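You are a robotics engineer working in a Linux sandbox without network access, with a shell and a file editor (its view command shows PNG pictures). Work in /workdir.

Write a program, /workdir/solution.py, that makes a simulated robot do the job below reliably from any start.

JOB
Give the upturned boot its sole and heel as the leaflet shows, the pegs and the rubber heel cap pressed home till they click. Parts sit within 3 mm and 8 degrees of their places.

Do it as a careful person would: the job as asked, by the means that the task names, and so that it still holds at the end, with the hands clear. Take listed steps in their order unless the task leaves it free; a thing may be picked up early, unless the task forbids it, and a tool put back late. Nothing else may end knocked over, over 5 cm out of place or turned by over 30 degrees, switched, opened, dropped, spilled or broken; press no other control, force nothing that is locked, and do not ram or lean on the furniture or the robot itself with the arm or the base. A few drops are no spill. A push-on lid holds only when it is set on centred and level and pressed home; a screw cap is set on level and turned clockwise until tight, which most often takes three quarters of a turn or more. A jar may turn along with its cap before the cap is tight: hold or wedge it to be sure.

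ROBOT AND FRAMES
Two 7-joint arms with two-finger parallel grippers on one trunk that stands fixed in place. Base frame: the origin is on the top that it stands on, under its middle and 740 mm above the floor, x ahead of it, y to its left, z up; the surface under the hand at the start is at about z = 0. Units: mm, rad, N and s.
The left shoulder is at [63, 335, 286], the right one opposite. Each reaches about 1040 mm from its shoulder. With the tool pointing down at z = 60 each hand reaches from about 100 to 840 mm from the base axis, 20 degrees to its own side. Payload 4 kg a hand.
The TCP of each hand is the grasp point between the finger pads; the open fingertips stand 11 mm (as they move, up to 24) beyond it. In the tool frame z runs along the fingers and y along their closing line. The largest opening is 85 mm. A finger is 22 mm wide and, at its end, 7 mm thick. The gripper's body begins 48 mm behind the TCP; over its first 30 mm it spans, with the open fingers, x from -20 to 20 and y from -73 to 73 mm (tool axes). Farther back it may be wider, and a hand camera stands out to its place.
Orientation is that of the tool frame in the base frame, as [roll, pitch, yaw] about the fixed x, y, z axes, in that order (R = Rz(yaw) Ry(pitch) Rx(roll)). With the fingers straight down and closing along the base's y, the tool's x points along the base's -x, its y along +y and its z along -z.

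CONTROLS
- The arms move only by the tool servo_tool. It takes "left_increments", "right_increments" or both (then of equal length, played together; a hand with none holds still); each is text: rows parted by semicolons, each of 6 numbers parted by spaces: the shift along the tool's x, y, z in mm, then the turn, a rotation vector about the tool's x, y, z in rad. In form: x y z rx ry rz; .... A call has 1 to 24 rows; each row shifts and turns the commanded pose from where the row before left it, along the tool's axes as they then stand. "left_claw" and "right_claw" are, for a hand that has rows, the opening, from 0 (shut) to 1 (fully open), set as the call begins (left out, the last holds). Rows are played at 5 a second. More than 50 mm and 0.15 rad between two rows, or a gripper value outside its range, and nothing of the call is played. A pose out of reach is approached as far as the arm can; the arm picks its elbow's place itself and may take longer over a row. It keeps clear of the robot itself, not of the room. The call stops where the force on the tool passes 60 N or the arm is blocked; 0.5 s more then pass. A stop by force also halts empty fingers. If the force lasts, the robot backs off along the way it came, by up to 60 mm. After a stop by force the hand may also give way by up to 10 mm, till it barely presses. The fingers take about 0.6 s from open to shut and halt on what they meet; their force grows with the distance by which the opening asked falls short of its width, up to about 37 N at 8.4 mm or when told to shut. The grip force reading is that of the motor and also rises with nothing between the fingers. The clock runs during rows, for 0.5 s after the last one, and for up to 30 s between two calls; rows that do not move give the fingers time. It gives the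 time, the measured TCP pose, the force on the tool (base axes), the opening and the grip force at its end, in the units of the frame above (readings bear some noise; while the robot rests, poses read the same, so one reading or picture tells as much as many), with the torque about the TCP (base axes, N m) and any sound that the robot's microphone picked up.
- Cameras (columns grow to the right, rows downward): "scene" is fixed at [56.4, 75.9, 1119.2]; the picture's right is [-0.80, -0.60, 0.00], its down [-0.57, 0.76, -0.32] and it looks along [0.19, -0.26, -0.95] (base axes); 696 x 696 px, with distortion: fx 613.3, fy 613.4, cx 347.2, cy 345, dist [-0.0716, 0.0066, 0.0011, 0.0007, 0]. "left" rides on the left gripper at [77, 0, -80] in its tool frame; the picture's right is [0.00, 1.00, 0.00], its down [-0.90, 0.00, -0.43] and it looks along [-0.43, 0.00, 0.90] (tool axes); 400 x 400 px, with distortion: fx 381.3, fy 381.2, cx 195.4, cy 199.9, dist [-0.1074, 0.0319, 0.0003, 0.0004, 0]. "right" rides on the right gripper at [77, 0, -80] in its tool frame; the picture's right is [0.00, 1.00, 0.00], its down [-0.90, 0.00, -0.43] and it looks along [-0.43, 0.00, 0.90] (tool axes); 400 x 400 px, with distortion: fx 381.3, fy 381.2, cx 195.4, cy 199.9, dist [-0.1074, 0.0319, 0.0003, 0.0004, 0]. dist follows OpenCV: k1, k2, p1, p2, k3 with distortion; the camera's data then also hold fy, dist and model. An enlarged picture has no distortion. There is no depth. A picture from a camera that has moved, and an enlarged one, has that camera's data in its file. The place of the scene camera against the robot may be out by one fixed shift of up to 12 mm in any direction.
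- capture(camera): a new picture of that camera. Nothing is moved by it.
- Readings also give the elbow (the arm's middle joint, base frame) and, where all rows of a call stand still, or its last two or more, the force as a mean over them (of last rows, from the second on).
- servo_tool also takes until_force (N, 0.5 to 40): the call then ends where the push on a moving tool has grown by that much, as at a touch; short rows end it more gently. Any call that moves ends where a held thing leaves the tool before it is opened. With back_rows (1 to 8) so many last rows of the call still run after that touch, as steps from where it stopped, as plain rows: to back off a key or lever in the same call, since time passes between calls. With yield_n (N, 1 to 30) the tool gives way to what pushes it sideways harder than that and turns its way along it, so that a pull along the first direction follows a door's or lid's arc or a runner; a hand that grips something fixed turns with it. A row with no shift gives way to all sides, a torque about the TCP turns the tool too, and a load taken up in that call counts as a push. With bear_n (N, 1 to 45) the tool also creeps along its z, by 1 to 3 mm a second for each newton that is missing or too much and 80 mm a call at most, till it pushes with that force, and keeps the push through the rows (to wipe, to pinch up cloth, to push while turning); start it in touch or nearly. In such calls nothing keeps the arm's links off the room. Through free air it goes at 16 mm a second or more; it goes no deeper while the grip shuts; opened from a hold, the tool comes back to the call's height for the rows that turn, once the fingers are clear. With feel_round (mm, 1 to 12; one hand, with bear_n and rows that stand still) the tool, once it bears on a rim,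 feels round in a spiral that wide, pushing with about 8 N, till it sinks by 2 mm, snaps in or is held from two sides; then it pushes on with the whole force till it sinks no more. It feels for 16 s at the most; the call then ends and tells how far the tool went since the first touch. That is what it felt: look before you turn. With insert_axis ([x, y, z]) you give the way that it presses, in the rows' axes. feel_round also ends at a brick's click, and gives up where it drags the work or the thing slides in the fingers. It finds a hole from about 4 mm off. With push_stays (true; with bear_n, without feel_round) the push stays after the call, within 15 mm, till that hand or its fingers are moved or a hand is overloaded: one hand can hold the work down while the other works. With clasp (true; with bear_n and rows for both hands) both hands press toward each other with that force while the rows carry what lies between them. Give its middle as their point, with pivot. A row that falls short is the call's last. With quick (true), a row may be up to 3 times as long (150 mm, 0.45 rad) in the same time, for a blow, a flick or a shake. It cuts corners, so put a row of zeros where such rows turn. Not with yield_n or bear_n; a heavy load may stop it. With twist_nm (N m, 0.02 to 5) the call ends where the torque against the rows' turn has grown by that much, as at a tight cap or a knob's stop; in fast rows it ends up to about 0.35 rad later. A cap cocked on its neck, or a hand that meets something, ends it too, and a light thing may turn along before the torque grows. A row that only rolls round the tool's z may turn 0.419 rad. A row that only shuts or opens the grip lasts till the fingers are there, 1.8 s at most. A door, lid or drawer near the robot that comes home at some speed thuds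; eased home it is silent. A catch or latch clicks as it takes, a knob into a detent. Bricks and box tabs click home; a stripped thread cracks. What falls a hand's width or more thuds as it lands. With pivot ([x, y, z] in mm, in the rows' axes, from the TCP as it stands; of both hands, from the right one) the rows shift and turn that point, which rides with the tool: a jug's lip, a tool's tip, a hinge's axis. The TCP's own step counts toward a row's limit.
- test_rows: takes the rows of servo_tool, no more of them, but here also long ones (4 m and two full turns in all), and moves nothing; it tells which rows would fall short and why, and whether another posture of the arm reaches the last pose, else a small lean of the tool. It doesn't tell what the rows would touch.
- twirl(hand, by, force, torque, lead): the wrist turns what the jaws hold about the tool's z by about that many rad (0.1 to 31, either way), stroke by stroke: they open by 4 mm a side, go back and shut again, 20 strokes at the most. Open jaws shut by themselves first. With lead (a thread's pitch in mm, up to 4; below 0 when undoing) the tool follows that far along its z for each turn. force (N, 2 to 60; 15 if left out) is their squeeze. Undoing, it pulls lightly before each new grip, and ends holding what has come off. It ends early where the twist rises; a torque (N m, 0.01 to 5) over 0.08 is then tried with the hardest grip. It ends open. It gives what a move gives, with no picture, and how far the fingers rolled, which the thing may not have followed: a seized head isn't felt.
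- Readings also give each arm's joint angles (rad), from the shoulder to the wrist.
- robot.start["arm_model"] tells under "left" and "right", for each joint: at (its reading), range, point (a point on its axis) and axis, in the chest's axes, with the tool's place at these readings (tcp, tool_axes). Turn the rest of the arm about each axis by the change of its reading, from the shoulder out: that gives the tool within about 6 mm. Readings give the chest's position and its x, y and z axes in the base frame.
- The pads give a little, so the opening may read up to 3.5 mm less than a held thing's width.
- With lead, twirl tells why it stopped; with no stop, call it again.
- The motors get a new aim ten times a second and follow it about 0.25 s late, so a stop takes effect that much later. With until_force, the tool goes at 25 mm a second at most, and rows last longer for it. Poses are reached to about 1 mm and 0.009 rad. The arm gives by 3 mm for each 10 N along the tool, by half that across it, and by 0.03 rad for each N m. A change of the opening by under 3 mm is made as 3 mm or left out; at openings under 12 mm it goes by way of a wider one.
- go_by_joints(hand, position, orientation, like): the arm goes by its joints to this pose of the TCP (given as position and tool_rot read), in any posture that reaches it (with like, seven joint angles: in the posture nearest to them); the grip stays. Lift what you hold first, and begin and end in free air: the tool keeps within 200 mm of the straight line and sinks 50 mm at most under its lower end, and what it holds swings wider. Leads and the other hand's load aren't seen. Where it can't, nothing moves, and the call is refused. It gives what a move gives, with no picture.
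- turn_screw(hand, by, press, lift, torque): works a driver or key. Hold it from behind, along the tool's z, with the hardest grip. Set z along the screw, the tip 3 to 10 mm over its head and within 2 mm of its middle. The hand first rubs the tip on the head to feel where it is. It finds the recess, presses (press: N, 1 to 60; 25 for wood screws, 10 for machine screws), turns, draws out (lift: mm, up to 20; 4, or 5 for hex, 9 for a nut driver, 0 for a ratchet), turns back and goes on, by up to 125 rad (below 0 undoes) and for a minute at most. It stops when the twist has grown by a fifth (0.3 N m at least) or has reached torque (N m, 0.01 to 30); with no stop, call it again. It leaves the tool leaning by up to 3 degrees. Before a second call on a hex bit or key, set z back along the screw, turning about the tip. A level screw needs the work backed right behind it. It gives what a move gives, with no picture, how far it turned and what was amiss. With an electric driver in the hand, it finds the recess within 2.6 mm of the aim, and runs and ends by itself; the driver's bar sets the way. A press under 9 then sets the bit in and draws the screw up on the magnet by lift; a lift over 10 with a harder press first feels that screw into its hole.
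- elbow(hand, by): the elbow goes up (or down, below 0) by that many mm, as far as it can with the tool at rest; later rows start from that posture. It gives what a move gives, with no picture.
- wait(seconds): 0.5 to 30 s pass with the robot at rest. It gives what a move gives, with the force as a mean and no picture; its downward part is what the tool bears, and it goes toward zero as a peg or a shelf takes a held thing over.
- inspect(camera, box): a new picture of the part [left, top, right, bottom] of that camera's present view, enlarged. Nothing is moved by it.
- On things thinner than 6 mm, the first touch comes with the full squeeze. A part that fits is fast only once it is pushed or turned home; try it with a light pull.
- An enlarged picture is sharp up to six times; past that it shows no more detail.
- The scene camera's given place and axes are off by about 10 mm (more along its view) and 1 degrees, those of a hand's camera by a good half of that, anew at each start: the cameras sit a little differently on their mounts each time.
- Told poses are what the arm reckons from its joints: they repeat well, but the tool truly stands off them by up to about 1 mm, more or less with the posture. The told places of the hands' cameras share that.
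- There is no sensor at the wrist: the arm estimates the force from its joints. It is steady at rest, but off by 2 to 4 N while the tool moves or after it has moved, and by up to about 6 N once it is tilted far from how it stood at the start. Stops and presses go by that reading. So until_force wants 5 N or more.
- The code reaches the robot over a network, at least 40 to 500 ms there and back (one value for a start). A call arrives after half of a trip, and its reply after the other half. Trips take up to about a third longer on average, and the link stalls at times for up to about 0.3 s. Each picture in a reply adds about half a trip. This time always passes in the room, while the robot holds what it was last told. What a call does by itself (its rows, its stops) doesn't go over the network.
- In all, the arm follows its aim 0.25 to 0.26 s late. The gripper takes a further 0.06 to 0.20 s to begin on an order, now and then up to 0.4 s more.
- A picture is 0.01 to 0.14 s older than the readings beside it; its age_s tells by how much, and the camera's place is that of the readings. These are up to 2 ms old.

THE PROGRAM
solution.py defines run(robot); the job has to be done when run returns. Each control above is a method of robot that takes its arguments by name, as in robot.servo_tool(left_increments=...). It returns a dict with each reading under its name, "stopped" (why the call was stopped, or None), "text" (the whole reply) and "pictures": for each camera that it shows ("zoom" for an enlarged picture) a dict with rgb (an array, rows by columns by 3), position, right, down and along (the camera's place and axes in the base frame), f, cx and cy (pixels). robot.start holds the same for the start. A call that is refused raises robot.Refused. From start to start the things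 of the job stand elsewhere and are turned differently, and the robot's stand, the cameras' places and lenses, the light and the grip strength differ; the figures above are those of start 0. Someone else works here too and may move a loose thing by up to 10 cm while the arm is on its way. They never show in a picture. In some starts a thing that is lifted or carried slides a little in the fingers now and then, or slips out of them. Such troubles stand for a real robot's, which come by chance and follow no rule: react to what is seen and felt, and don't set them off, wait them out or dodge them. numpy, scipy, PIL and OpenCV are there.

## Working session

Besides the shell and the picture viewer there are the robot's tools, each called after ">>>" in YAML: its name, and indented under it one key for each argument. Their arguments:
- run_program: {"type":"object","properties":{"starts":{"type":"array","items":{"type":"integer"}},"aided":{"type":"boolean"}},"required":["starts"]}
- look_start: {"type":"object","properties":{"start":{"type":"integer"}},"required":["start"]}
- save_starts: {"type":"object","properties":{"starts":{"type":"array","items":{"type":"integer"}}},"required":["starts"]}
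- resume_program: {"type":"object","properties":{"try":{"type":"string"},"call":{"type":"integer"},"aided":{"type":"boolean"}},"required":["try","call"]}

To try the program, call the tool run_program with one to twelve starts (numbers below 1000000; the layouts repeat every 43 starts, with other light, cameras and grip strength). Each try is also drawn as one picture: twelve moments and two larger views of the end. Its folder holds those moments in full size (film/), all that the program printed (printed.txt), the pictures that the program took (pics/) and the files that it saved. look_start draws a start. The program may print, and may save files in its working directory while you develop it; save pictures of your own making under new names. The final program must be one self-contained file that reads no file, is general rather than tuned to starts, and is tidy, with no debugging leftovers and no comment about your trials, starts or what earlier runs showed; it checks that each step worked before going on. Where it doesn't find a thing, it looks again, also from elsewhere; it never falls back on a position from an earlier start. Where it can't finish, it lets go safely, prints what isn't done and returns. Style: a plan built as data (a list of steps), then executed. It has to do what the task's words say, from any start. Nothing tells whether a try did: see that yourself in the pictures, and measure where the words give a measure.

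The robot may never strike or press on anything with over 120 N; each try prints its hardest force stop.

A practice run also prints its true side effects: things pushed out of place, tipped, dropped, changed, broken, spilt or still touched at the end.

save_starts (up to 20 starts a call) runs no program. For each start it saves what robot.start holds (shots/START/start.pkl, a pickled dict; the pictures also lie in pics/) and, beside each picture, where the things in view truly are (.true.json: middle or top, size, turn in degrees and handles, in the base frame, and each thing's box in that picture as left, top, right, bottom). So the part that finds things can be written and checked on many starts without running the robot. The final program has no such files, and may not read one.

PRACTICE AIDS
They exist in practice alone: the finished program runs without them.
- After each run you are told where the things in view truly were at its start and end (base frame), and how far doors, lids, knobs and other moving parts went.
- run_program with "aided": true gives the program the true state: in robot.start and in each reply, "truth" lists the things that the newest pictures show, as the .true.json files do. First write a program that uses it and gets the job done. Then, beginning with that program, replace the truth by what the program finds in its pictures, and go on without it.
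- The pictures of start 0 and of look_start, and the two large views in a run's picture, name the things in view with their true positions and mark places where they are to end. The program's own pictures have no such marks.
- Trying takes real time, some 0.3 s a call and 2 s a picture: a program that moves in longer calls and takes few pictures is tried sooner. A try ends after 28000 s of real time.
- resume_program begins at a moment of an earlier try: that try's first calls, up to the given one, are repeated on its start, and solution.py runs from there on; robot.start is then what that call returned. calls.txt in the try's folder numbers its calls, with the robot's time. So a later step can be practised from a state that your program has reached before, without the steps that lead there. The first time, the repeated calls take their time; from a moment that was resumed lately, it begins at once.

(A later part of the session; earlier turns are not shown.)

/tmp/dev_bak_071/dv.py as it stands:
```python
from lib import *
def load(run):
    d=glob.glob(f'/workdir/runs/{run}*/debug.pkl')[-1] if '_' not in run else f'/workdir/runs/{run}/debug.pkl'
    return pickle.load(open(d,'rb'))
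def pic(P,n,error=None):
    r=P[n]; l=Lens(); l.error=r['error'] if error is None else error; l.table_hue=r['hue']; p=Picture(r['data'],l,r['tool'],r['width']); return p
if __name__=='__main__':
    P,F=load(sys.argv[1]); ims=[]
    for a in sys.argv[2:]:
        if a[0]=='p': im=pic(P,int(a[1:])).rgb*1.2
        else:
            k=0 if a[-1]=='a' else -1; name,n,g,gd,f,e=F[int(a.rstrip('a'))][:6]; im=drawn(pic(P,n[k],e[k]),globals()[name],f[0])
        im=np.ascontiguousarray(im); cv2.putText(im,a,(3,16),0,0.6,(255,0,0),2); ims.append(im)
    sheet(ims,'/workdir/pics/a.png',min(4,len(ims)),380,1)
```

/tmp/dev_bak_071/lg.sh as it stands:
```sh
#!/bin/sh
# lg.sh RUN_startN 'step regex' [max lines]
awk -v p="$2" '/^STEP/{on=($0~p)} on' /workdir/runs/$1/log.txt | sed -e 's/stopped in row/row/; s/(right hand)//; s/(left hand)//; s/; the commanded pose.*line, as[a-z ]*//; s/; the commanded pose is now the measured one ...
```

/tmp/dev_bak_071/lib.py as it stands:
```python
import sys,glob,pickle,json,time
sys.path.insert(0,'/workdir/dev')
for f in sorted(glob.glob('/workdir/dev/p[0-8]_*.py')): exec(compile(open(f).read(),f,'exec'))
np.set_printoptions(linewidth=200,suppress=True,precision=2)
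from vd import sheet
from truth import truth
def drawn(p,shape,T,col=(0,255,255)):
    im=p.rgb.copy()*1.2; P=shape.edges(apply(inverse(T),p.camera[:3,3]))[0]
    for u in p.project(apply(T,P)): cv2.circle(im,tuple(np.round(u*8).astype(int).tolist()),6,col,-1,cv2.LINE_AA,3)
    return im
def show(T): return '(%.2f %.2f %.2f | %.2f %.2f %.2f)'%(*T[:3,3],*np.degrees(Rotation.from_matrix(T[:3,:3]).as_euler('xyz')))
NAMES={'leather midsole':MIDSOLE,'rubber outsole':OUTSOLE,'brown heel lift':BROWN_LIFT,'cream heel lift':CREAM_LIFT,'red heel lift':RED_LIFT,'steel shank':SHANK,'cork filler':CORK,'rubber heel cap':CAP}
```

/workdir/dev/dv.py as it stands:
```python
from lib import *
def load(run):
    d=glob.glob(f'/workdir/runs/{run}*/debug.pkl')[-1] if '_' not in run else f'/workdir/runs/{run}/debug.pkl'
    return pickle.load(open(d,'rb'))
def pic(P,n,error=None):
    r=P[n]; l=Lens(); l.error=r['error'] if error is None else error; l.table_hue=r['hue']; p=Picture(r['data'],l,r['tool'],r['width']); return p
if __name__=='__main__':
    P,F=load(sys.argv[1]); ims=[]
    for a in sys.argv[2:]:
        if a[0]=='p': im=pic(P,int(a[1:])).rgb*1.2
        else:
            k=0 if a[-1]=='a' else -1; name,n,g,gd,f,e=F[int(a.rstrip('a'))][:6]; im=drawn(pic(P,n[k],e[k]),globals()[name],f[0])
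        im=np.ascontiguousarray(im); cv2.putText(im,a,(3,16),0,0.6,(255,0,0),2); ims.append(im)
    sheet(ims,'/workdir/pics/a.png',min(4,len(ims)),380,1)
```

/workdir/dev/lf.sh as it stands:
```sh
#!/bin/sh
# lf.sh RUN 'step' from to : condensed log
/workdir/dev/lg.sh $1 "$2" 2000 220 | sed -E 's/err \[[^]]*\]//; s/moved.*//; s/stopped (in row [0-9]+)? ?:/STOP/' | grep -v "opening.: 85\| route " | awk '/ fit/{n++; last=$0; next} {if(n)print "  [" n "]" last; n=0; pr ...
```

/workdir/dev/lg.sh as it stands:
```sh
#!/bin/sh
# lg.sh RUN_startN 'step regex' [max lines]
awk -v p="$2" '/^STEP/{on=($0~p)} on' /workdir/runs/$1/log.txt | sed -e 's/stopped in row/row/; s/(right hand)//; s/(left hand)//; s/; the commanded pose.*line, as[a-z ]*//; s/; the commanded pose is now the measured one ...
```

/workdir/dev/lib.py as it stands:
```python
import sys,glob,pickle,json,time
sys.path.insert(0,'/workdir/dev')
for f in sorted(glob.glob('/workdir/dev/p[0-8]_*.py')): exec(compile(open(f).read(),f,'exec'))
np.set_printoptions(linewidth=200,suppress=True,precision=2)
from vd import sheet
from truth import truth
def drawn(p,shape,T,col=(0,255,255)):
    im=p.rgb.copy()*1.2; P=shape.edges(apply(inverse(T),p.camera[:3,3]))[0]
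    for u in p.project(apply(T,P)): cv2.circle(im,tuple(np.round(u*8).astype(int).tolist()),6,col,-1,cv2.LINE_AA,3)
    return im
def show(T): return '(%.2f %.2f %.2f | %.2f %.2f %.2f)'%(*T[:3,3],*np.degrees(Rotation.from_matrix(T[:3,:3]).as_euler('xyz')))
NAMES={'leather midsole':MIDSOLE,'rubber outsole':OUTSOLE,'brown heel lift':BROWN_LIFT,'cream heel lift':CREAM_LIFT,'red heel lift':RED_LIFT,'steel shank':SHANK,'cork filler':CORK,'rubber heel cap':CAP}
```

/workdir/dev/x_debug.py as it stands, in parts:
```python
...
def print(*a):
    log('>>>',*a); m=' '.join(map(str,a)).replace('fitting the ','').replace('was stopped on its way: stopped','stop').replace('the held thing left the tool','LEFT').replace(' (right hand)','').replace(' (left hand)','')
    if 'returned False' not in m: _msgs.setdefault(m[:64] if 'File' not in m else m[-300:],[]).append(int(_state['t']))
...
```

>>> run_program:
  starts: [1048,1056,1028,250,251,252,253,254,255,256,257,258]

```text
start 1048: the program ran to its end; ended at 740 s after 379 calls; force stops 0; side effects: none; picture: runs/136_start1048/film.png
truly, at the start (base frame, mm): leather midsole middle [380.0, 228.0, 11.0], turned -166.0 degrees; rubber outsole middle [147.0, 129.0, 6.0], turned -95.0 degrees; brown heel lift middle [407.0, -281.0, 19.0], turned -97.0 degrees; cream heel lift middle [428.0, -113.0, 19.0], turned -97.0 degrees; red heel lift middle [417.0, -198.0, 19.0], turned -97.0 degrees; steel shank middle [329.0, -102.0, 19.0], turned -97.0 degrees; cork filler middle [319.0, -186.0, 19.0], turned -97.0 degrees; rubber heel cap middle [308.0, -270.0, 21.0], turned -97.0 degrees; leaflet middle [591.0, 67.0, 133.0], turned -90.0 degrees
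truly, at the end (base frame, mm): leather midsole middle [268.0, 47.0, 150.0], turned -90.0 degrees; rubber outsole middle [268.0, 46.0, 154.0], turned -90.0 degrees; brown heel lift middle [267.0, 115.0, 154.0], turned -90.0 degrees; cream heel lift middle [266.0, 115.0, 159.0], turned -90.0 degrees; red heel lift middle [266.0, 114.0, 163.0], turned -90.0 degrees; beech peg middle [279.0, 104.0, 152.0], turned -120.0 degrees; rubber heel cap middle [267.0, 113.0, 170.0], turned -90.0 degrees; peg block middle [108.0, -78.0, 8.0], turned -81.0 degrees; heel board middle [363.0, -192.0, 9.0], turned -97.0 degrees; leaflet middle [591.0, 67.0, 133.0], turned -90.0 degrees; sole board middle [341.0, 352.0, 14.0], turned -87.0 degrees
peg 1: it does not lie where it was seen @200 | rubber outsole: it yields, and has to be taken by its middle @530 | The sole and the heel are fitted. @739

start 1056: the program ran to its end; ended at 1168 s after 457 calls; force stops 0; side effects: none; picture: runs/136_start1056/film.png
truly, at the start (base frame, mm): leather midsole middle [311.0, 127.0, 7.0], turned 120.0 degrees; rubber outsole middle [100.0, 106.0, 12.0], turned -174.0 degrees; brown heel lift middle [374.0, -240.0, 19.0], turned -79.0 degrees; cream heel lift middle [343.0, -73.0, 19.0], turned -79.0 degrees; red heel lift middle [359.0, -157.0, 19.0], turned -79.0 degrees; steel shank middle [245.0, -93.0, 19.0], turned -79.0 degrees; cork filler middle [261.0, -177.0, 19.0], turned -79.0 degrees; rubber heel cap middle [276.0, -260.0, 21.0], turned -79.0 degrees; leaflet middle [548.0, 19.0, 133.0], turned -89.0 degrees
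truly, at the end (base frame, mm): leather midsole middle [217.0, 47.0, 150.0], turned -90.0 degrees; rubber outsole middle [217.0, 47.0, 154.0], turned -90.0 degrees; brown heel lift middle [217.0, 115.0, 154.0], turned -91.0 degrees; cream heel lift middle [217.0, 115.0, 159.0], turned -90.0 degrees; red heel lift middle [217.0, 114.0, 163.0], turned -90.0 degrees; beech peg middle [205.0, 104.0, 152.0], turned -75.0 degrees; beech peg middle [217.0, 126.0, 152.0], turned -134.0 degrees; rubber heel cap middle [217.0, 113.0, 170.0], turned -90.0 degrees; peg block middle [130.0, -162.0, 8.0], turned -96.0 degrees; heel board middle [305.0, -168.0, 9.0], turned -79.0 degrees; leaflet middle [548.0, 19.0, 133.0], turned -89.0 degrees; sole board middle [288.0, 342.0, 14.0], turned -97.0 degrees
steel shank: it was not found @675 | rubber outsole: it yields, and has to be taken by its middle @925 | The sole and the heel are fitted. @1167

start 1028: the program ran to its end; ended at 632 s after 331 calls; force stops 0; side effects: none; picture: runs/136_start1028/film.png
truly, at the start (base frame, mm): leather midsole middle [429.0, 346.0, 12.0], turned 7.0 degrees; rubber outsole middle [293.0, 496.0, 17.0], turned 96.0 degrees; brown heel lift middle [453.0, -211.0, 19.0], turned -88.0 degrees; cream heel lift middle [448.0, -41.0, 19.0], turned -88.0 degrees; red heel lift middle [450.0, -127.0, 19.0], turned -88.0 degrees; steel shank middle [348.0, -46.0, 19.0], turned -88.0 degrees; cork filler middle [351.0, -130.0, 19.0], turned -88.0 degrees; beech peg middle [244.0, -14.0, 21.0], turned -83.0 degrees; beech peg middle [249.0, -54.0, 21.0], turned -83.0 degrees; beech peg middle [254.0, -93.0, 21.0], turned -83.0 degrees; rubber heel cap middle [353.0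, -215.0, 21.0], turned -88.0 degrees; heel board middle [396.0, -129.0, 9.0], turned -88.0 degrees; leaflet middle [646.0, 161.0, 133.0], turned -90.0 degrees; peg block middle [249.0, -54.0, 8.0], turned -83.0 degrees
truly, at the end (base frame, mm): leather midsole middle [317.0, 147.0, 150.0], turned -90.0 degrees; rubber outsole middle [318.0, 147.0, 154.0], turned -90.0 degrees; brown heel lift middle [317.0, 215.0, 154.0], turned -89.0 degrees; cream heel lift middle [316.0, 215.0, 159.0], turned -89.0 degrees; red heel lift middle [316.0, 214.0, 163.0], turned -89.0 degrees; beech peg middle [305.0, 204.0, 152.0], turned -120.0 degrees; beech peg middle [329.0, 204.0, 152.0], turned -75.0 degrees; beech peg middle [317.0, 226.0, 152.0], turned -60.0 degrees; rubber heel cap middle [317.0, 213.0, 170.0], turned -90.0 degrees; peg block middle [249.0, -54.0, 8.0], turned -83.0 degrees; heel board middle [396.0, -129.0, 9.0], turned -88.0 degrees; leaflet middle [646.0, 161.0, 133.0], turned -90.0 degrees; sole board middle [392.0, 433.0, 14.0], turned -80.0 degrees
leather midsole: the fingers met something on their way down @356 | rubber outsole: it yields, and has to be taken by its middle @418 | The sole and the heel are fitted. @631

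start 250: the program ran to its end; ended at 678 s after 329 calls; force stops 0; side effects: none; picture: runs/136_start250/film.png
truly, at the start (base frame, mm): leather midsole middle [425.0, 125.0, 9.0], turned -143.0 degrees; rubber outsole middle [253.0, 222.0, 9.0], turned 76.0 degrees; brown heel lift middle [474.0, -327.0, 19.0], turned -85.0 degrees; cream heel lift middle [458.0, -158.0, 19.0], turned -85.0 degrees; red heel lift middle [466.0, -243.0, 19.0], turned -85.0 degrees; steel shank middle [359.0, -169.0, 19.0], turned -85.0 degrees; cork filler middle [367.0, -254.0, 19.0], turned -85.0 degrees; beech peg middle [134.0, -51.0, 21.0], turned -113.0 degrees; rubber heel cap middle [374.0, -338.0, 21.0], turned -85.0 degrees; leaflet middle [639.0, 72.0, 133.0], turned -91.0 degrees; heel board middle [412.0, -249.0, 9.0], turned -85.0 degrees
truly, at the end (base frame, mm): leather midsole middle [317.0, 47.0, 150.0], turned -91.0 degrees; rubber outsole middle [317.0, 47.0, 154.0], turned -91.0 degrees; brown heel lift middle [317.0, 115.0, 154.0], turned -90.0 degrees; cream heel lift middle [317.0, 114.0, 159.0], turned -90.0 degrees; red heel lift middle [317.0, 114.0, 163.0], turned -90.0 degrees; beech peg middle [329.0, 104.0, 152.0], turned -165.0 degrees; rubber heel cap middle [317.0, 113.0, 170.0], turned -90.0 degrees; peg block middle [118.0, -88.0, 8.0], turned -113.0 degrees; leaflet middle [639.0, 72.0, 133.0], turned -91.0 degrees; heel board middle [412.0, -249.0, 9.0], turned -85.0 degrees; sole board middle [377.0, 317.0, 14.0], turned -90.0 degrees
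rubber outsole: it yields, and has to be taken by its middle @458 | The sole and the heel are fitted. @677

start 251: the program ran to its end; ended at 686 s after 338 calls; force stops 0; side effects: none; picture: runs/136_start251/film.png
truly, at the start (base frame, mm): leather midsole middle [491.0, 371.0, 14.0], turned 98.0 degrees; rubber outsole middle [258.0, 256.0, 10.0], turned 120.0 degrees; brown heel lift middle [453.0, -348.0, 19.0], turned -97.0 degrees; cream heel lift middle [473.0, -179.0, 19.0], turned -97.0 degrees; red heel lift middle [463.0, -264.0, 19.0], turned -97.0 degrees; steel shank middle [374.0, -169.0, 19.0], turned -97.0 degrees; cork filler middle [364.0, -253.0, 19.0], turned -97.0 degrees; beech peg middle [208.0, -164.0, 21.0], turned -89.0 degrees; beech peg middle [209.0, -204.0, 21.0], turned -89.0 degrees; beech peg middle [209.0, -244.0, 21.0], turned -89.0 degrees; rubber heel cap middle [354.0, -337.0, 21.0], turned -97.0 degrees; leaflet middle [643.0, 58.0, 133.0], turned -92.0 degrees; heel board middle [409.0, -259.0, 9.0], turned -97.0 degrees
truly, at the end (base frame, mm): leather midsole middle [318.0, 47.0, 150.0], turned -90.0 degrees; rubber outsole middle [318.0, 47.0, 154.0], turned -90.0 degrees; brown heel lift middle [317.0, 115.0, 154.0], turned -90.0 degrees; cream heel lift middle [317.0, 115.0, 159.0], turned -90.0 degrees; red heel lift middle [317.0, 114.0, 163.0], turned -90.0 degrees; beech peg middle [329.0, 104.0, 152.0], turned -60.0 degrees; rubber heel cap middle [317.0, 113.0, 170.0], turned -90.0 degrees; peg block middle [209.0, -204.0, 8.0], turned -89.0 degrees; leaflet middle [643.0, 58.0, 133.0], turned -92.0 degrees; sole board middle [400.0, 288.0, 14.0], turned -93.0 degrees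; heel board middle [409.0, -259.0, 9.0], turned -97.0 degrees
peg 2: probe [-1.4  0. ] @229 | rubber outsole: it yields, and has to be taken by its middle @435 | The sole and the heel are fitted. @685

start 252: the program ran to its end; ended at 697 s after 336 calls; force stops 0; side effects: none; picture: runs/136_start252/film.png
truly, at the start (base frame, mm): leather midsole middle [487.0, 73.0, 5.0], turned 93.0 degrees; rubber outsole middle [123.0, 156.0, 9.0], turned -132.0 degrees; brown heel lift middle [452.0, -318.0, 19.0], turned -89.0 degrees; cream heel lift middle [450.0, -148.0, 19.0], turned -89.0 degrees; red heel lift middle [451.0, -233.0, 19.0], turned -89.0 degrees; steel shank middle [350.0, -150.0, 19.0], turned -89.0 degrees; cork filler middle [351.0, -235.0, 19.0], turned -89.0 degrees; beech peg middle [217.0, -71.0, 21.0], turned -103.0 degrees; beech peg middle [208.0, -110.0, 21.0], turned -103.0 degrees; beech peg middle [199.0, -149.0, 21.0], turned -103.0 degrees; rubber heel cap middle [352.0, -320.0, 21.0], turned -89.0 degrees; leaflet middle [641.0, 67.0, 133.0], turned -90.0 degrees; heel board middle [396.0, -235.0, 9.0], turned -89.0 degrees
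truly, at the end (base frame, mm): leather midsole middle [318.0, 47.0, 150.0], turned -90.0 degrees; rubber outsole middle [318.0, 47.0, 154.0], turned -90.0 degrees; brown heel lift middle [316.0, 114.0, 154.0], turned -90.0 degrees; cream heel lift middle [318.0, 114.0, 159.0], turned -90.0 degrees; red heel lift middle [317.0, 114.0, 163.0], turned -90.0 degrees; beech peg middle [305.0, 104.0, 152.0], turned -135.0 degrees; beech peg middle [329.0, 104.0, 152.0], turned -135.0 degrees; beech peg middle [317.0, 126.0, 152.0], turned -45.0 degrees; rubber heel cap middle [317.0, 113.0, 170.0], turned -90.0 degrees; peg block middle [208.0, -109.0, 8.0], turned -103.0 degrees; sole board middle [267.0, 349.0, 14.0], turned -79.0 degrees; leaflet middle [641.0, 67.0, 133.0], turned -90.0 degrees; heel board middle [396.0, -235.0, 9.0], turned -89.0 degrees
peg 3: probe [-1.4  0. ] @283 | steel shank: settle True @353 | rubber outsole: it yields, and has to be taken by its middle @469 | The sole and the heel are fitted. @697

start 253: the program ran to its end; ended at 871 s after 365 calls; force stops 0; side effects: none; picture: runs/136_start253/film.png
truly, at the start (base frame, mm): leather midsole middle [384.0, 384.0, 17.0], turned 29.0 degrees; rubber outsole middle [168.0, 82.0, 6.0], turned 154.0 degrees; brown heel lift middle [483.0, -279.0, 19.0], turned -86.0 degrees; cream heel lift middle [472.0, -110.0, 19.0], turned -86.0 degrees; red heel lift middle [478.0, -195.0, 19.0], turned -86.0 degrees; steel shank middle [373.0, -117.0, 19.0], turned -86.0 degrees; cork filler middle [378.0, -202.0, 19.0], turned -86.0 degrees; rubber heel cap middle [383.0, -287.0, 21.0], turned -86.0 degrees; leaflet middle [647.0, 69.0, 133.0], turned -89.0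 degrees; heel board middle [423.0, -199.0, 9.0], turned -86.0 degrees; peg block middle [188.0, -144.0, 8.0], turned -69.0 degrees
truly, at the end (base frame, mm): leather midsole middle [317.0, 47.0, 150.0], turned -90.0 degrees; rubber outsole middle [317.0, 46.0, 154.0], turned -90.0 degrees; brown heel lift middle [317.0, 115.0, 154.0], turned -90.0 degrees; cream heel lift middle [317.0, 114.0, 159.0], turned -90.0 degrees; red heel lift middle [317.0, 114.0, 163.0], turned -90.0 degrees; beech peg middle [305.0, 104.0, 152.0], turned -75.0 degrees; beech peg middle [329.0, 104.0, 152.0], turned -105.0 degrees; beech peg middle [317.0, 126.0, 152.0], turned -41.0 degrees; rubber heel cap middle [317.0, 113.0, 170.0], turned -90.0 degrees; peg block middle [188.0, -145.0, 8.0], turned -69.0 degrees; heel board middle [423.0, -199.0, 9.0], turned -86.0 degrees; leaflet middle [647.0, 69.0, 133.0], turned -89.0 degrees; sole board middle [292.0, 299.0, 14.0], turned -73.0 degrees
steel shank: the right arm stop: LEFT; the commanded pose is now @349 | steel shank: set_down @402 | cork filler: settle True @539 | rubber outsole: it yields, and has to be taken by its middle @618 | The sole and the heel are fitted. @871

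start 254: the program ran to its end; ended at 588 s after 334 calls; force stops 0; side effects: none; picture: runs/136_start254/film.png
truly, at the start (base frame, mm): leather midsole middle [429.0, 346.0, 12.0], turned 7.0 degrees; rubber outsole middle [293.0, 496.0, 17.0], turned 96.0 degrees; brown heel lift middle [453.0, -211.0, 19.0], turned -88.0 degrees; cream heel lift middle [448.0, -41.0, 19.0], turned -88.0 degrees; red heel lift middle [450.0, -127.0, 19.0], turned -88.0 degrees; steel shank middle [348.0, -46.0, 19.0], turned -88.0 degrees; cork filler middle [351.0, -131.0, 19.0], turned -88.0 degrees; beech peg middle [244.0, -14.0, 21.0], turned -83.0 degrees; beech peg middle [249.0, -54.0, 21.0], turned -83.0 degrees; beech peg middle [254.0, -94.0, 21.0], turned -83.0 degrees; rubber heel cap middle [353.0, -215.0, 21.0], turned -88.0 degrees; leaflet middle [646.0, 160.0, 133.0], turned -90.0 degrees; peg block middle [249.0, -54.0, 8.0], turned -83.0 degrees; heel board middle [396.0, -129.0, 9.0], turned -88.0 degrees
truly, at the end (base frame, mm): leather midsole middle [318.0, 147.0, 150.0], turned -90.0 degrees; rubber outsole middle [317.0, 147.0, 154.0], turned -90.0 degrees; brown heel lift middle [317.0, 215.0, 154.0], turned -90.0 degrees; cream heel lift middle [317.0, 215.0, 159.0], turned -90.0 degrees; red heel lift middle [317.0, 214.0, 163.0], turned -90.0 degrees; beech peg middle [305.0, 204.0, 152.0], turned -119.0 degrees; beech peg middle [329.0, 204.0, 152.0], turned -75.0 degrees; beech peg middle [317.0, 226.0, 152.0], turned -60.0 degrees; rubber heel cap middle [317.0, 213.0, 170.0], turned -90.0 degrees; peg block middle [249.0, -54.0, 8.0], turned -83.0 degrees; heel board middle [396.0, -129.0, 9.0], turned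 -88.0 degrees; leaflet middle [646.0, 160.0, 133.0], turned -90.0 degrees; sole board middle [394.0, 433.0, 14.0], turned -80.0 degrees
leather midsole: the fingers met something on their way down @330 | rubber outsole: it yields, and has to be taken by its middle @389 | The sole and the heel are fitted. @587

start 255: the program ran to its end; ended at 832 s after 415 calls; force stops 0; side effects: none; picture: runs/136_start255/film.png
truly, at the start (base frame, mm): leather midsole middle [363.0, 403.0, 25.0], turned -85.0 degrees; rubber outsole middle [196.0, 436.0, 13.0], turned 12.0 degrees; brown heel lift middle [484.0, -172.0, 19.0], turned -89.0 degrees; cream heel lift middle [481.0, -2.0, 19.0], turned -89.0 degrees; red heel lift middle [483.0, -87.0, 19.0], turned -89.0 degrees; steel shank middle [381.0, -5.0, 19.0], turned -89.0 degrees; cork filler middle [383.0, -90.0, 19.0], turned -89.0 degrees; beech peg middle [219.0, 13.0, 21.0], turned -101.0 degrees; beech peg middle [211.0, -27.0, 21.0], turned -101.0 degrees; beech peg middle [203.0, -66.0, 21.0], turned -101.0 degrees; rubber heel cap middle [384.0, -175.0, 21.0], turned -89.0 degrees; heel board middle [428.0, -89.0, 9.0], turned -89.0 degrees; peg block middle [211.0, -27.0, 8.0], turned -101.0 degrees; leaflet middle [591.0, 287.0, 133.0], turned -78.0 degrees
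truly, at the end (base frame, mm): leather midsole middle [318.0, 147.0, 150.0], turned -90.0 degrees; rubber outsole middle [318.0, 147.0, 154.0], turned -90.0 degrees; brown heel lift middle [317.0, 215.0, 154.0], turned -90.0 degrees; cream heel lift middle [317.0, 215.0, 159.0], turned -91.0 degrees; red heel lift middle [317.0, 214.0, 163.0], turned -91.0 degrees; beech peg middle [305.0, 204.0, 152.0], turned -135.0 degrees; beech peg middle [329.0, 204.0, 152.0], turned -135.0 degrees; beech peg middle [317.0, 226.0, 152.0], turned -90.0 degrees; rubber heel cap middle [317.0, 213.0, 170.0], turned -90.0 degrees; peg block middle [211.0, -27.0, 8.0], turned -101.0 degrees; heel board middle [428.0, -89.0, 9.0], turned -89.0 degrees; leaflet middle [591.0, 287.0, 133.0], turned -78.0 degrees; sole board middle [308.0, 399.0, 14.0], turned -85.0 degrees
steel shank: the right arm stop: LEFT; the commanded pose is now @291 | steel shank: settle True @355 | rubber heel cap: the right arm stop: LEFT; the commanded pose is @618 | rubber heel cap: the pegs did not find the holes @692x2 | rubber heel cap: set_down @726 | The sole and the heel are fitted. @832

start 256: the program ran to its end; ended at 667 s after 330 calls; force stops 0; side effects: none; picture: runs/136_start256/film.png
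truly, at the start (base frame, mm): leather midsole middle [384.0, 190.0, 15.0], turned -115.0 degrees; rubber outsole middle [149.0, 141.0, 10.0], turned 133.0 degrees; brown heel lift middle [477.0, -453.0, 19.0], turned -80.0 degrees; cream heel lift middle [448.0, -286.0, 19.0], turned -80.0 degrees; red heel lift middle [463.0, -371.0, 19.0], turned -80.0 degrees; steel shank middle [350.0, -304.0, 19.0], turned -80.0 degrees; cork filler middle [365.0, -388.0, 19.0], turned -80.0 degrees; beech peg middle [181.0, -328.0, 21.0], turned -112.0 degrees; beech peg middle [166.0, -365.0, 21.0], turned -112.0 degrees; beech peg middle [151.0, -402.0, 21.0], turned -112.0 degrees; rubber heel cap middle [379.0, -472.0, 21.0], turned -80.0 degrees; leaflet middle [646.0, -135.0, 133.0], turned -89.0 degrees; heel board middle [409.0, -381.0, 9.0], turned -80.0 degrees; sole board middle [295.0, 121.0, 14.0], turned -92.0 degrees
truly, at the end (base frame, mm): leather midsole middle [317.0, -153.0, 150.0], turned -91.0 degrees; rubber outsole middle [317.0, -153.0, 154.0], turned -91.0 degrees; brown heel lift middle [316.0, -85.0, 154.0], turned -91.0 degrees; cream heel lift middle [317.0, -85.0, 159.0], turned -91.0 degrees; red heel lift middle [317.0, -86.0, 163.0], turned -90.0 degrees; beech peg middle [317.0, -74.0, 152.0], turned -15.0 degrees; beech peg middle [329.0, -96.0, 152.0], turned -45.0 degrees; rubber heel cap middle [317.0, -87.0, 170.0], turned -90.0 degrees; heel board middle [409.0, -380.0, 9.0], turned -80.0 degrees; peg block middle [166.0, -365.0, 8.0], turned -112.0 degrees; leaflet middle [646.0, -135.0, 133.0], turned -89.0 degrees; sole board middle [295.0, 121.0, 14.0], turned -92.0 degrees
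leather midsole: probe [-1.4  0. ] @397 | rubber outsole: it yields, and has to be taken by its middle @437 | The sole and the heel are fitted. @666

start 257: the program ran to its end; ended at 693 s after 376 calls; force stops 0; side effects: none; picture: runs/136_start257/film.png
truly, at the start (base frame, mm): leather midsole middle [327.0, 120.0, 12.0], turned 5.0 degrees; rubber outsole middle [228.0, 279.0, 12.0], turned -6.0 degrees; brown heel lift middle [478.0, -323.0, 19.0], turned -92.0 degrees; cream heel lift middle [485.0, -154.0, 19.0], turned -92.0 degrees; red heel lift middle [481.0, -239.0, 19.0], turned -92.0 degrees; steel shank middle [385.0, -151.0, 19.0], turned -92.0 degrees; cork filler middle [382.0, -236.0, 19.0], turned -92.0 degrees; beech peg middle [170.0, -157.0, 21.0], turned -79.0 degrees; beech peg middle [178.0, -197.0, 21.0], turned -79.0 degrees; beech peg middle [185.0, -236.0, 21.0], turned -79.0 degrees; rubber heel cap middle [378.0, -320.0, 21.0], turned -92.0 degrees; heel board middle [427.0, -238.0, 9.0], turned -92.0 degrees; leaflet middle [646.0, 6.0, 133.0], turned -88.0 degrees; peg block middle [178.0, -197.0, 8.0], turned -79.0 degrees
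truly, at the end (base frame, mm): leather midsole middle [317.0, -3.0, 150.0], turned -90.0 degrees; rubber outsole middle [318.0, -3.0, 154.0], turned -90.0 degrees; brown heel lift middle [316.0, 64.0, 154.0], turned -91.0 degrees; cream heel lift middle [316.0, 64.0, 159.0], turned -91.0 degrees; red heel lift middle [317.0, 63.0, 163.0], turned -91.0 degrees; steel shank middle [318.0, 9.0, 145.0], turned -89.0 degrees; beech peg middle [305.0, 54.0, 152.0], turned -75.0 degrees; beech peg middle [329.0, 54.0, 153.0], turned -60.0 degrees; beech peg middle [317.0, 76.0, 152.0], turned -90.0 degrees; rubber heel cap middle [317.0, 63.0, 170.0], turned -90.0 degrees; peg block middle [178.0, -197.0, 8.0], turned -79.0 degrees; heel board middle [427.0, -238.0, 9.0], turned -92.0 degrees; leaflet middle [646.0, 6.0, 133.0], turned -88.0 degrees; sole board middle [347.0, 281.0, 14.0], turned -74.0 degrees
peg 2: press @221 | cork filler: the right arm stop: LEFT; the commanded pose is now @332 | rubber outsole: it yields, and has to be taken by its middle @458 | brown heel lift: the right arm stop: LEFT; the commanded pose is @524 | The sole and the heel are fitted. @693

start 258: the program ran to its end; ended at 715 s after 358 calls; force stops 0; side effects: none; picture: runs/136_start258/film.png
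truly, at the start (base frame, mm): leather midsole middle [363.0, 218.0, 14.0], turned -173.0 degrees; rubber outsole middle [132.0, 94.0, 9.0], turned -108.0 degrees; brown heel lift middle [479.0, -531.0, 19.0], turned -86.0 degrees; cream heel lift middle [467.0, -361.0, 19.0], turned -86.0 degrees; red heel lift middle [473.0, -447.0, 19.0], turned -86.0 degrees; steel shank middle [368.0, -370.0, 19.0], turned -86.0 degrees; cork filler middle [374.0, -455.0, 19.0], turned -86.0 degrees; beech peg middle [208.0, -355.0, 21.0], turned -78.0 degrees; beech peg middle [216.0, -394.0, 21.0], turned -78.0 degrees; beech peg middle [224.0, -433.0, 21.0], turned -78.0 degrees; rubber heel cap middle [380.0, -539.0, 21.0], turned -86.0 degrees; leaflet middle [630.0, -61.0, 133.0], turned -85.0 degrees; heel board middle [419.0, -451.0, 9.0], turned -86.0 degrees; peg block middle [216.0, -394.0, 8.0], turned -78.0 degrees
truly, at the end (base frame, mm): leather midsole middle [317.0, -153.0, 150.0], turned -90.0 degrees; rubber outsole middle [317.0, -153.0, 154.0], turned -90.0 degrees; brown heel lift middle [317.0, -85.0, 154.0], turned -90.0 degrees; cream heel lift middle [317.0, -86.0, 159.0], turned -91.0 degrees; red heel lift middle [317.0, -86.0, 163.0], turned -91.0 degrees; beech peg middle [317.0, -74.0, 152.0], turned -93.0 degrees; beech peg middle [329.0, -96.0, 152.0], turned -30.0 degrees; rubber heel cap middle [317.0, -87.0, 170.0], turned -90.0 degrees; peg block middle [216.0, -394.0, 8.0], turned -78.0 degrees; leaflet middle [630.0, -61.0, 133.0], turned -85.0 degrees; heel board middle [419.0, -451.0, 9.0], turned -86.0 degrees; sole board middle [272.0, 159.0, 14.0], turned -97.0 degrees
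steel shank: the right arm stop: LEFT; the commanded pose is now @318 | leather midsole: probe [-1.4  0. ] @464 | rubber outsole: it yields, and has to be taken by its middle @507 | The sole and the heel are fitted. @715
```

```bash
cd /workdir; dev/lf.sh 136_start1056 'steel shank' 1 60 | cut -c1-170; cat dev/p6_*.py
```

```text
STEP steel shank call 122
 l reach t287 #124 [ 245.5 -104.8 124.8] w15.0/0 F[ 2. 1. -1.] 
 l reach t304 #130 [182.9 150.4 125.5] w84.7/0 F[ 2. -0. -0.] 
 l reach t331 #140 [ 26.8 -90.6 115. ] w84.7/0 F[ 0. 1. -1.] 
 l reach t358 #152 [-124.2 249.9 221.6] w84.7/0 F[2. 0. 1.] 
 l reach t368 #154 [-55.3 251.4 88.2] w84.7/0 F[1. 1. 1.] 
 l reach t374 #157 [-181.8 -46.6 255.8] w84.7/0 F[1. 2. 0.] 
 l reach t396 #165 [260. -16.5 400. ] w84.7/0 F[ 0. -0. 1.] 
 r reach t170 #165 [-158.5 -139.6 143.2] w85.3/0 F[ 1. 0. -0.] 
 r reach t170 #165 [-179.5 -112.2 143.2] w85.3/0 F[ 1. 0. -0.] 
 r reach t170 #165 [-192. -113.9 143.2] w85.3/0 F[ 1. 0. -0.] 
 r reach t170 #165 [-185.8 -160.6 143.2] w85.3/0 F[ 1. 0. -0.] 
 r reach t170 #165 [-206.8 -133.2 143.2] w85.3/0 F[ 1. 0. -0.] 
 r reach t170 #165 [-205.1 -145.8 143.2] w85.3/0 F[ 1. 0. -0.] 
 l reach t396 #165 [-186.3 -109.3 122.4] w84.7/0 F[ 0. -0. 1.] 
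 l reach t396 #165 [-199.3 -114.8 122.4] w84.7/0 F[ 0. -0. 1.] 
 l reach t396 #165 [-207.9 -126. 122.4] w84.7/0 F[ 0. -0. 1.] 
 l reach t396 #165 [-209.7 -140.1 122.4] w84.7/0 F[ 0. -0. 1.] 
 l reach t396 #165 [-204.2 -153.1 122.4] w84.7/0 F[ 0. -0. 1.] 
 l reach t396 #165 [-193. -161.7 122.4] w84.7/0 F[ 0. -0. 1.] 
 r reach t466 #175 [-172.3 -147. 245.2] w85.3/0 F[-0. -2. -0.] 
 l reach t469 #177 [328.7 61.2 660. ] w84.7/0 F[ 1. 1. -0.] 
 r reach t472 #178 [-272.1 -12.7 234.8] w85.3/0 F[-1. 1. -2.] 
 l reach t487 #182 [ 65.9 514.2 275.8] w84.7/0 F[ 1. 0. -1.] 
 r reach t472 #183 [ 136.9 -173.2 178.7] w85.3/0 F[-1. 1. -2.] 
 r reach t527 #189 [ 182.6 -216. 178.7] w85.3/0 F[ 0. -2. -1.] 
 l reach t532 #191 [481.9 504.8 263.9] w84.7/0 F[ 1. 0. -2.] 
 l reach t552 #199 [-229.2 369.1 276. ] w84.7/0 F[1. 0. 0.] 
 r reach t566 #203 [ -62.3 -412.6 296.7] w85.3/0 F[ 1. 2. -1.] 
 r reach t572 #205 [-179.3 -501.4 143.6] w85.3/0 F[ 1. -0. -1.] 
 l reach t552 #206 [-167.5 502.5 255.7] w84.7/0 F[1. 0. 0.] 
 l reach t552 #206 [-220.6 499.3 255.7] w84.7/0 F[1. 0. 0.] 
 l reach t552 #206 [-247.7 445.7 221.7] w84.7/0 F[1. 0. 0.] 
 l reach t552 #206 [-164.2 442.5 221.7] w84.7/0 F[1. 0. 0.] 
 l reach t552 #206 [-236.2 441.2 220.7] w84.7/0 F[1. 0. 0.] 
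 l reach t614 #210 [406.4 529.9 400. ] w84.7/0 F[ 2. -0. -0.] 
 l reach t658 #219 [-165.5 495.1 165.2] w84.7/0 F[ 2. 0. -2.] 
 r reach t664 #221 [ 160.9 -590.4 296.6] w85.3/0 F[-0. 1. -0.] 
 r reach t667 #223 [ 459.9 -623.8 297. ] w85.3/0 F[ 1. 1. -1.] 
 r reach t672 #225 [-150.9 -676.7 296.5] w85.3/0 F[ 1. -1. -2.] 
 r reach t676 #227 [-166.3 -680.5 143.6] w85.3/0 F[ 0. -1. 1.] 
>>> steel shank: it was not found
 r reach t715 #234 [ 252.6 -117.1 143.6] w85.3/0 F[-1. -2. -1.] 
 [2] fit42 SHANK p[57] (244.12 -94.17 15.44 | 0.04 0.07 100.75) sup 1.00 
 grip left (-3.73 -0.00 25.73 | 180.00 32.00 180.00) pitch -32 cost 0.0 side 1 cpu 0.3
 r reach t733 #240 [ 60. -730.1 400. ] w85.3/0 F[0. 0. 1.] 
 l line t735 #241 [-165.5 495.1 165.2] w21.1/0 F[ 2. -0. -2.] o21.0 
 l reach t735 #241 [ 249.3 -121.2 81.7] w21.1/0 F[ 2. -0. -2.] 
 l reach t735 #241 [ 249.3 -121.2 81.7] w21.1/0 F[ 2. -0. -2.] 
 l reach t735 #241 [ 249.3 -121.2 81.7] w21.1/0 F[ 2. -0. -2.] 
 l reach t773 #251 [ 249.3 -121.2 81.7] w21.1/0 F[ 0. 0. -1.] 
 [1] fit43 SHANK p[57, 58] (245.33 -94.49 17.00 | 0.14 -0.17 100.73) sup 0.97 
 l line t775 #253 [ 248.5 -110.8 64.3] w21.1/0 F[ 2. 0. -1.] u15 
 l line t777 #254 [246.1 -98.2 42.7] w21.1/0 F[ 1. -1. -1.] u8 
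 l line t779 #255 [246.1 -98.2 42.7] w11.9/38 F[ 1. -1. -0.] o0.0 
 l line t781 #256 [246.1 -98.2 87.7] w11.9/39 F[ 1. 0. -2.] 
 [1] fit44 SHANK p[59] (245.69 -93.41 61.63 | -0.04 0.49 101.16) sup 0.89 
 l reach t786 #259 [216.8 58. 195.3] w11.9/39 F[ 1. -0. -0.] 
 [1] fit45 SHANK p[60] (217.24 58.60 168.49 | -0.45 7.92 89.72) sup 0.89 
 l line t788 #261 [217.3 58.6 180.4] w11.9/39 F[ 0. 0. -0.] u8 


# ----------------------------------------------------------------------------------------------------- finding parts

# shape is the part as it shows; side is 1 where it lies right way up and -1 where it lies upside down.
Sighting = namedtuple("Sighting", "shape side pose doubt pictures")
PEDESTAL = 17.0         # height at which the small parts are laid out
SLOT_DEPTH = 12.0       # of the pegs' slots in their block
LOOSE_DEPTH = 3.3       # how deep a peg stands that leans in the mouth of a hole
COMPASS = np.array([turn(number * np.pi / 6 * UP)[0] for number in range(12)])
TILTS = [(0, 0), (0, 0.3), (0, -0.3), (0.3, 0), (-0.3, 0)]


def corners(shape, frame, margin):
    """The corners of a box round a posed shape."""
    points = shape.edges(shape.middle + [300, 0, 100])[0]
    return apply(frame, list(product(*zip(points.min(0) - margin, points.max(0) + margin))))


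def tilted(shape, frame, **angles):
    return frame @ move(*shape.middle, **angles) @ move(*-shape.middle)


def guesses(shape, level):
    """Poses, with their doubts, in which a plate may lie where its colour was seen."""
    if shape is PEG_BLOCK:
        yield level, doubt(5, 5, 0.3, 0.005, 0.005, 0.1)
    elif shape.arched:
        for pitch, yaw in product((0, -0.3, 0.3), (0, np.pi)):
            yield tilted(shape, level, yaw=yaw, pitch=pitch), doubt(10, 10, 15, 0.25, 0.25, 0.1)
    else:
        yield level, doubt(5, 5, 10, 0.01, 0.01, 0.1)
        for roll, pitch in TILTS:
            yield tilted(shape, level, roll=roll, pitch=pitch), doubt(5, 5, 10, 0.2, 0.2, 0.2)


def readings(shape, picture, point, radius):
    """The ways in which a loose part may lie near a point, by the colours in a picture."""
    if shape is PEG:
        looks = [(LYING_PEG, LYING, doubt(8, 4, 4, 0.1, 0.05, 0.01)),
                 (STANDING_PEG, move(), doubt(4, 4, 5, 0.01, 0.01, 0.01))]
        if point[2] > 100:
            looks = [(outline, LYING, doubt(3, 4, 4, 0.1, 0.1, 0.01)) for outline in (PEG_ON_BOOT, LYING_PEG)]
        for outline, placing, spread in looks:
            for hint in spot(outline, picture, point[2] + outline.top - 10, point, radius):
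                yield from [Sighting(PEG, 1, hint.pose @ placing, spread, [])] * (hint.score > 0.25)
    else:
        for side in (1, -1) if shape.arched else (1,):
            model = shape if side > 0 else shape.reshaped(1, side)
            for hint in spot(model, picture, point[2], point, radius, count=2):
                if hint.score > 0.3:
                    yield from (Sighting(model, side, *guess, []) for guess in guesses(model, hint.pose))


def recognise(room, shape, picture, point, radius):
    """The reading of a picture that its edges bear out best, or None. The likelier readings come first."""
    best, support = None, 0.5 if shape is PEG and point[2] > 100 else 0.7
    for reading in readings(shape, picture, point, radius):
        found = fit(reading.shape, [picture], reading.pose, reading.doubt, 3 + shape.size / 30)
        overhang = shape.size / 2 if len(shape.holes) else 3
        if found.support > support and room.bears(apply(found.pose, reading.shape.inner), overhang):
            best, support = reading._replace(pose=found.pose), found.support + (0.03 if shape.arched else 0.12)
        if support > 0.93:
            break
    return best


def examine(bench, arm, shape, point):
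    """Looks for a loose part near a point, and measures it in an enlarged picture. Gives the sighting or None."""
    rough = recognise(bench.room, shape, bench.take_in(arm.look()), point, 90 if shape.arched or point[2] > 100 else 50)
    if rough is None:
        return None
    picture = arm.look(corners(rough.shape, rough.pose, 10))
    spread = rough.doubt + doubt(0, 0, 0, 0.02, 0.02, 0)
    found = fit(rough.shape, [picture], rough.pose, spread, 3)
    ray = picture.camera[:3, 3] - apply(found.pose, rough.shape.middle)
    lowest = apply(found.pose, rough.shape.inner)[:, 2].min()
    sunk = max((2 if lowest < 100 else SEAT_HEIGHT - 3) - lowest, 0)
    frame = move(*sunk * ray / ray[2]) @ found.pose
    return rough._replace(pose=frame, doubt=spread, pictures=[picture]) if found.support > 0.6 else None


def second_look(arm, found):
    """A small part that has tumbled may lie at any height and slope, which takes a view from another side to tell."""
    shape, _, frame, spread, pictures = found
    middle = apply(frame, shape.middle)
    ray = unit(middle - pictures[0].camera[:3, 3])
    if shape.arched or not arm.view(middle, 190, unlike=ray):
        return found
    pictures, spread = pictures + [arm.look(corners(shape, frame, 22))], spread + doubt(0, 0, 0, 0.2, 0.2, 0)
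    support = 0.6
    for (roll, pitch), depth in product(TILTS, (0, 8, -8)):
        both = fit(shape, pictures, move(*depth * ray) @ tilted(shape, frame, roll=roll, pitch=pitch), spread, 4)
        if both.support > support:
            found, support = found._replace(pose=both.pose, doubt=spread, pictures=pictures), both.support + 0.04
        if support > 0.97:
            break
    return found


def with_side(found):
    """The sighting of a small plate that has tumbled, with the side that it shows: the shank's back has no rib, the
    cap's has holes, and a lift's outline is not quite the same on both sides."""
    shape, _, frame, spread, pictures = found
    if shape is SHANK:
        over = relief(pictures[0], frame @ move(z=2.5), 15, 4.3) < 0.02
    elif shape is CAP:
        over = relief(pictures[0], frame @ move(HOLES[0][0], 0, CAP.top), 1.5, 18) > 0.07
    elif shape in (BROWN_LIFT, CREAM_LIFT, RED_LIFT):
        right, wrong = (fit(model, pictures, frame, spread, 2).misfit for model in (shape, shape.reshaped(1, -1)))
        over = wrong < 0.85 * right
    else:
        over = False
    return found._replace(shape=shape.reshaped(1, -1), side=-1) if over else found


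def leads(bench, shape, places):
    """Points where a plate may lie: the given ones, then what pictures hint at, with new pictures as they run out."""
    height = PEDESTAL + shape.thickness if 40 < shape.size < 100 else max(shape.top, 12)
    read, faint = [], []
    yield from places
    while True:
        unread = [picture for picture in bench.overviews if picture not in read]
        if unread:
            read.append(unread[-1])
            hints = [hint for hint in spot(shape, unread[-1], height) if hint.score > 0.3]
            faint = sorted(faint + [hint for hint in hints if hint.score <= 0.6], key=lambda hint: hint.score)[-5:]
            yield from (apply(hint.pose, shape.middle) for hint in hints if hint.score > 0.6)
        elif faint:
            yield apply(faint.pop().pose, shape.middle)
        elif not bench.explore(places[0] if places else bench.room.boot[:3, 3]):
            return


def search(bench, shape, points):
    """Looks closely at one point after another until a loose part is found. Gives its sighting or None."""
    for point in points:
        new = all(shape is not sought or length(point - other) > 45 for sought, other in bench.searched)
        if new and bench.room.distance(point[None])[0] > -25:
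            arm = bench.view(point, 190 + 0.55 * shape.size) or bench.view(point, 320)
            bench.searched.append((shape, point))
            found = arm and examine(bench, arm, shape, point)
            if found:
                return found
    return None


def above(height):
    """Picks the points of a peg that stand out of a hole."""
    return lambda points: points[..., 2] > height


def standing_peg(bench, arm, seat, depth, lean):
    """The pose of a peg in a hole of some depth, where it either stands on its seat or leans in the mouth by about
    some angle. It takes two slanting looks, and gives None where they show no peg."""
    pictures, sight = [], -UP
    bench.make_way(arm, seat[:3, 3])
    while len(pictures) < 2 and arm.view(apply(seat, PEG.middle), 150, (-10, 0, 55, 20), unlike=sight):
        pictures.append(arm.look(corners(PEG, seat, 8 + depth)))
        sight = pictures[-1].camera[:3, 2]
    if not pictures:
        return None
    frames = [seat @ move(z=depth) @ pose(turn(lean * way)) @ move(z=-LOOSE_DEPTH) for way in [np.zeros(3), *COMPASS]]
    spread = doubt_at(move(z=PEG_LENGTH / 2 - LOOSE_DEPTH), doubt(0.5, 0.5, 0.5, 0.08, 0.08, 0.01))
    fits = [fit(PEG, pictures, frame, spread, 4, above(depth)) for frame in frames + [seat]]
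    best = max(fits, key=lambda found: found.support - found.misfit)
    return best.pose if best.support > 0.6 else None


def peg_in_block(bench, upset):
    """The sighting of a peg that stands in the block, or None. One that may have been upset gets a closer look."""
    block = search(bench, PEG_BLOCK, leads(bench, PEG_BLOCK, []))
    if block is None:
        return None
    picture, slots = block.pictures[-1], [block.pose @ move(x, 0, PEG_BLOCK.top - SLOT_DEPTH) for x in (-40, 0, 40)]
    likeness = picture.likeness(PEG.colour)
    for slot in sorted(slots, key=lambda slot: -length(slot[:3, 3] - bench.right.linkage.shoulder)):
        if picture.sample(likeness, apply(slot, PEG.inner[12:17 if upset else None])[:, None])[0].mean() > 0.25:
            frame = standing_peg(bench, bench.active, slot, SLOT_DEPTH, 25 * DEGREE) if upset else slot
            if frame is not None:
                return Sighting(PEG, 1, frame, doubt(1, 1, 0.7, 0.015, 0.015, 0.01), [])
    return None


def locate(bench, shape, places, mistakes):
    """Finds a loose part, first at the places where it was last known to be, but not where it was mistaken twice."""
    bench.searched = [(shape, place) for place in mistakes if np.sum(length(mistakes - place) < 45) > 1]
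    if shape is not PEG:
        return search(bench, shape, leads(bench, shape, places))
    return (search(bench, PEG, places) or peg_in_block(bench, bool(places))
            or search(bench, PEG, leads(bench, LYING_PEG, places)))


def on_edge(bench, shape, ruled_out):
    """The frame, with y across it, in which most pictures agree that a small plate stands on its edge, or None."""
    edge = Plate(rounded_box(0, 0, shape.size, 8, 3), 0.1, shape.colour)
    hints = chain.from_iterable(spot(edge, picture, shape.size / 2) for picture in bench.overviews[-40:])
    frames = [frame for score, frame in hints if score > 0.35 and bench.room.distance(frame[None, :3, 3])[0] > 25
              and all(length(frame[:3, 3] - place) > 20 for place in ruled_out)]
    return max(frames, key=lambda frame: sum(length((frame - other)[:3, 3]) < 8 for other in frames), default=None)
```

```bash
cd /workdir/dev; cat > /tmp/v1.py <<'E'
from dv import *
P,F=load('136_start1056')
for n,p in enumerate(P):
    if 26<=n<=36 or n in (56,57): print(n,np.round(p['data']['position']),p['hue'].round(2),p['width'],round(p['data']['f']))
E
PYTHONPATH=. python3 /tmp/v1.py; grep -n "SHANK" p2_*.py; grep -n "^def spot" -A42 p3_*.py
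```

```text
132:SHANK = Plate(rounded_box(0, 0, 50, 12, 3.1), 1.5, Colour(0.17, 0.12, 0.45, 0.035, 0.4, shiny=True))
243:def spot(shape, picture, height, near=None, radius=0.0, count=3):
244-    """The best places by colour for a level shape whose top is at a height: all over the picture, or near a point."""
245-    cell = max(0.8, shape.size / 100)
246-    margin = shape.size / 2 + 12
247-    likeness = picture.likeness(shape.colour)
248-    if near is None:
249-        extent = picture.ground(cv2.blur(likeness, (3, 3)) > 0.4, height)[:, :2]
250-        if len(extent) < 8:
251-            return []
252-        low, high = np.maximum(extent.min(0), -700) - margin, np.minimum(extent.max(0), 850) + margin
253-    else:
254-        low, high = near[:2] - radius - margin, near[:2] + radius + margin
255-    if np.any(high - low < 2 * margin):
256-        return []
257-    x, y = np.meshgrid(np.arange(low[0], high[0] + cell, cell), np.arange(low[1], high[1] + cell, cell))
258-    plane = np.stack([x, y, np.full_like(x, height)], axis=-1)
259-    view, inside = picture.sample(likeness, plane)
260-    view *= inside & ~picture.behind_bodies(plane)
261-    half = int(margin / cell)
262-    best, best_yaw = -1.0, 0.0
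263-    for yaw in np.arange(0, 360, 6) * DEGREE:
264-        score = cv2.matchTemplate(view, stencil(shape, yaw, cell, half), cv2.TM_CCORR)
265-        best, best_yaw = np.maximum(score, best), np.where(score > best, yaw, best_yaw)
266-    hints = []
267-    for _ in range(count):
268-        _, score, _, (column, row) = cv2.minMaxLoc(best)
269-        place = move(*plane[row + half, column + half], yaw=best_yaw[row, column]) @ move(*-shape.middle)
270-        hints.append(Hint(score, place))
271-        cv2.circle(best, (column, row), int(0.5 * shape.size / cell), -1, -1)
272-    return [hint for hint in hints if hint.score > 0.15]
273-
274-
275-def stencil(shape, yaw, cell, half):
276-    """Weights that add up the likeness inside a turned shape and take off that around it and in its holes."""
277-    def filled(loops):
278-        mask = np.zeros((2 * half + 1, 2 * half + 1), np.uint8)
279-        for loop in loops:
280-            corners = (loop - shape.middle[:2]) @ turn(yaw * UP)[:2, :2].T / cell + half
281-            cv2.fillPoly(mask, [np.int32(np.round(corners * 16))], 1, shift=4)
282-        return mask > 0
283-
284-    body, holes = filled([shape.outline]), filled(shape.holes)
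285-    outside = cv2.distanceTransform(np.uint8(~body), cv2.DIST_L2, 3) * cellTraceback (most recent call last):
  File "/tmp/v1.py", line 1, in <module>
    from dv import *
  File "/workdir/dev/dv.py", line 1, in <module>
    from lib import *
  File "/workdir/dev/lib.py", line 3, in <module>
    for f in sorted(glob.glob('/workdir/dev/p[0-8]_*.py')): exec(compile(open(f).read(),f,'exec'))
                                                            ~~~~^^^^^^^^^^^^^^^^^^^^^^^^^^^^^^^^^^
  File "/workdir/dev/p1_geometry.py", line 9, in <module>
    import cv2
ModuleNotFoundError: No module named 'cv2'
```

```bash
cd /workdir/dev; PYTHONPATH=.:$PYTHONPATH python3 /tmp/v1.py; cat dv.py | head -40; ls ../runs/136_start1056/pics | grep png | sed -n 25,45p | tr '\n' ' '
```

```text
26 [245.  37. 282.] [-0.21 -0.07] 5.4 746
27 [ 125. -185.  270.] [-0.21 -0.07] 85.3 381
28 [ 125. -185.  270.] [-0.21 -0.07] 85.3 572
29 [ 179. -222.  168.] [-0.21 -0.07] 15.0 1231
30 [ 179. -222.  168.] [-0.21 -0.07] 5.4 694
31 [283.  49. 280.] [-0.21 -0.07] 5.4 694
32 [ 132. -186.  270.] [-0.21 -0.07] 85.3 381
33 [ 132. -186.  270.] [-0.21 -0.07] 85.3 554
34 [ 217. -236.  154.] [-0.21 -0.07] 14.3 1192
35 [ 210. -234.  154.] [-0.21 -0.07] 5.4 715
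36 [263.  48. 268.] [-0.21 -0.07] 5.4 715
56 [230. -78. 245.] [-0.2  -0.05] 85.3 381
57 [230. -79. 245.] [-0.2  -0.05] 85.3 975
from lib import *
def load(run):
    d=glob.glob(f'/workdir/runs/{run}*/debug.pkl')[-1] if '_' not in run else f'/workdir/runs/{run}/debug.pkl'
    return pickle.load(open(d,'rb'))
def pic(P,n,error=None):
    r=P[n]; l=Lens(); l.error=r['error'] if error is None else error; l.table_hue=r['hue']; p=Picture(r['data'],l,r['tool'],r['width']); return p
if __name__=='__main__':
    P,F=load(sys.argv[1]); ims=[]
    for a in sys.argv[2:]:
        if a[0]=='p': im=pic(P,int(a[1:])).rgb*1.2
        else:
            k=0 if a[-1]=='a' else -1; name,n,g,gd,f,e=F[int(a.rstrip('a'))][:6]; im=drawn(pic(P,n[k],e[k]),globals()[name],f[0])
        im=np.ascontiguousarray(im); cv2.putText(im,a,(3,16),0,0.6,(255,0,0),2); ims.append(im)
    sheet(ims,'/workdir/pics/a.png',min(4,len(ims)),380,1)
066_zoom.png 081_zoom.png 087_zoom.png 090_zoom.png 103_left.png 104_zoom.png 107_zoom.png 113_zoom.png 116_zoom.png 129_left.png 130_zoom.png 133_zoom.png 139_zoom.png 143_zoom.png 155_left.png 160_left.png 172_left.png 185_left.png 188_left.png 191_left.png 212_right.png 
```

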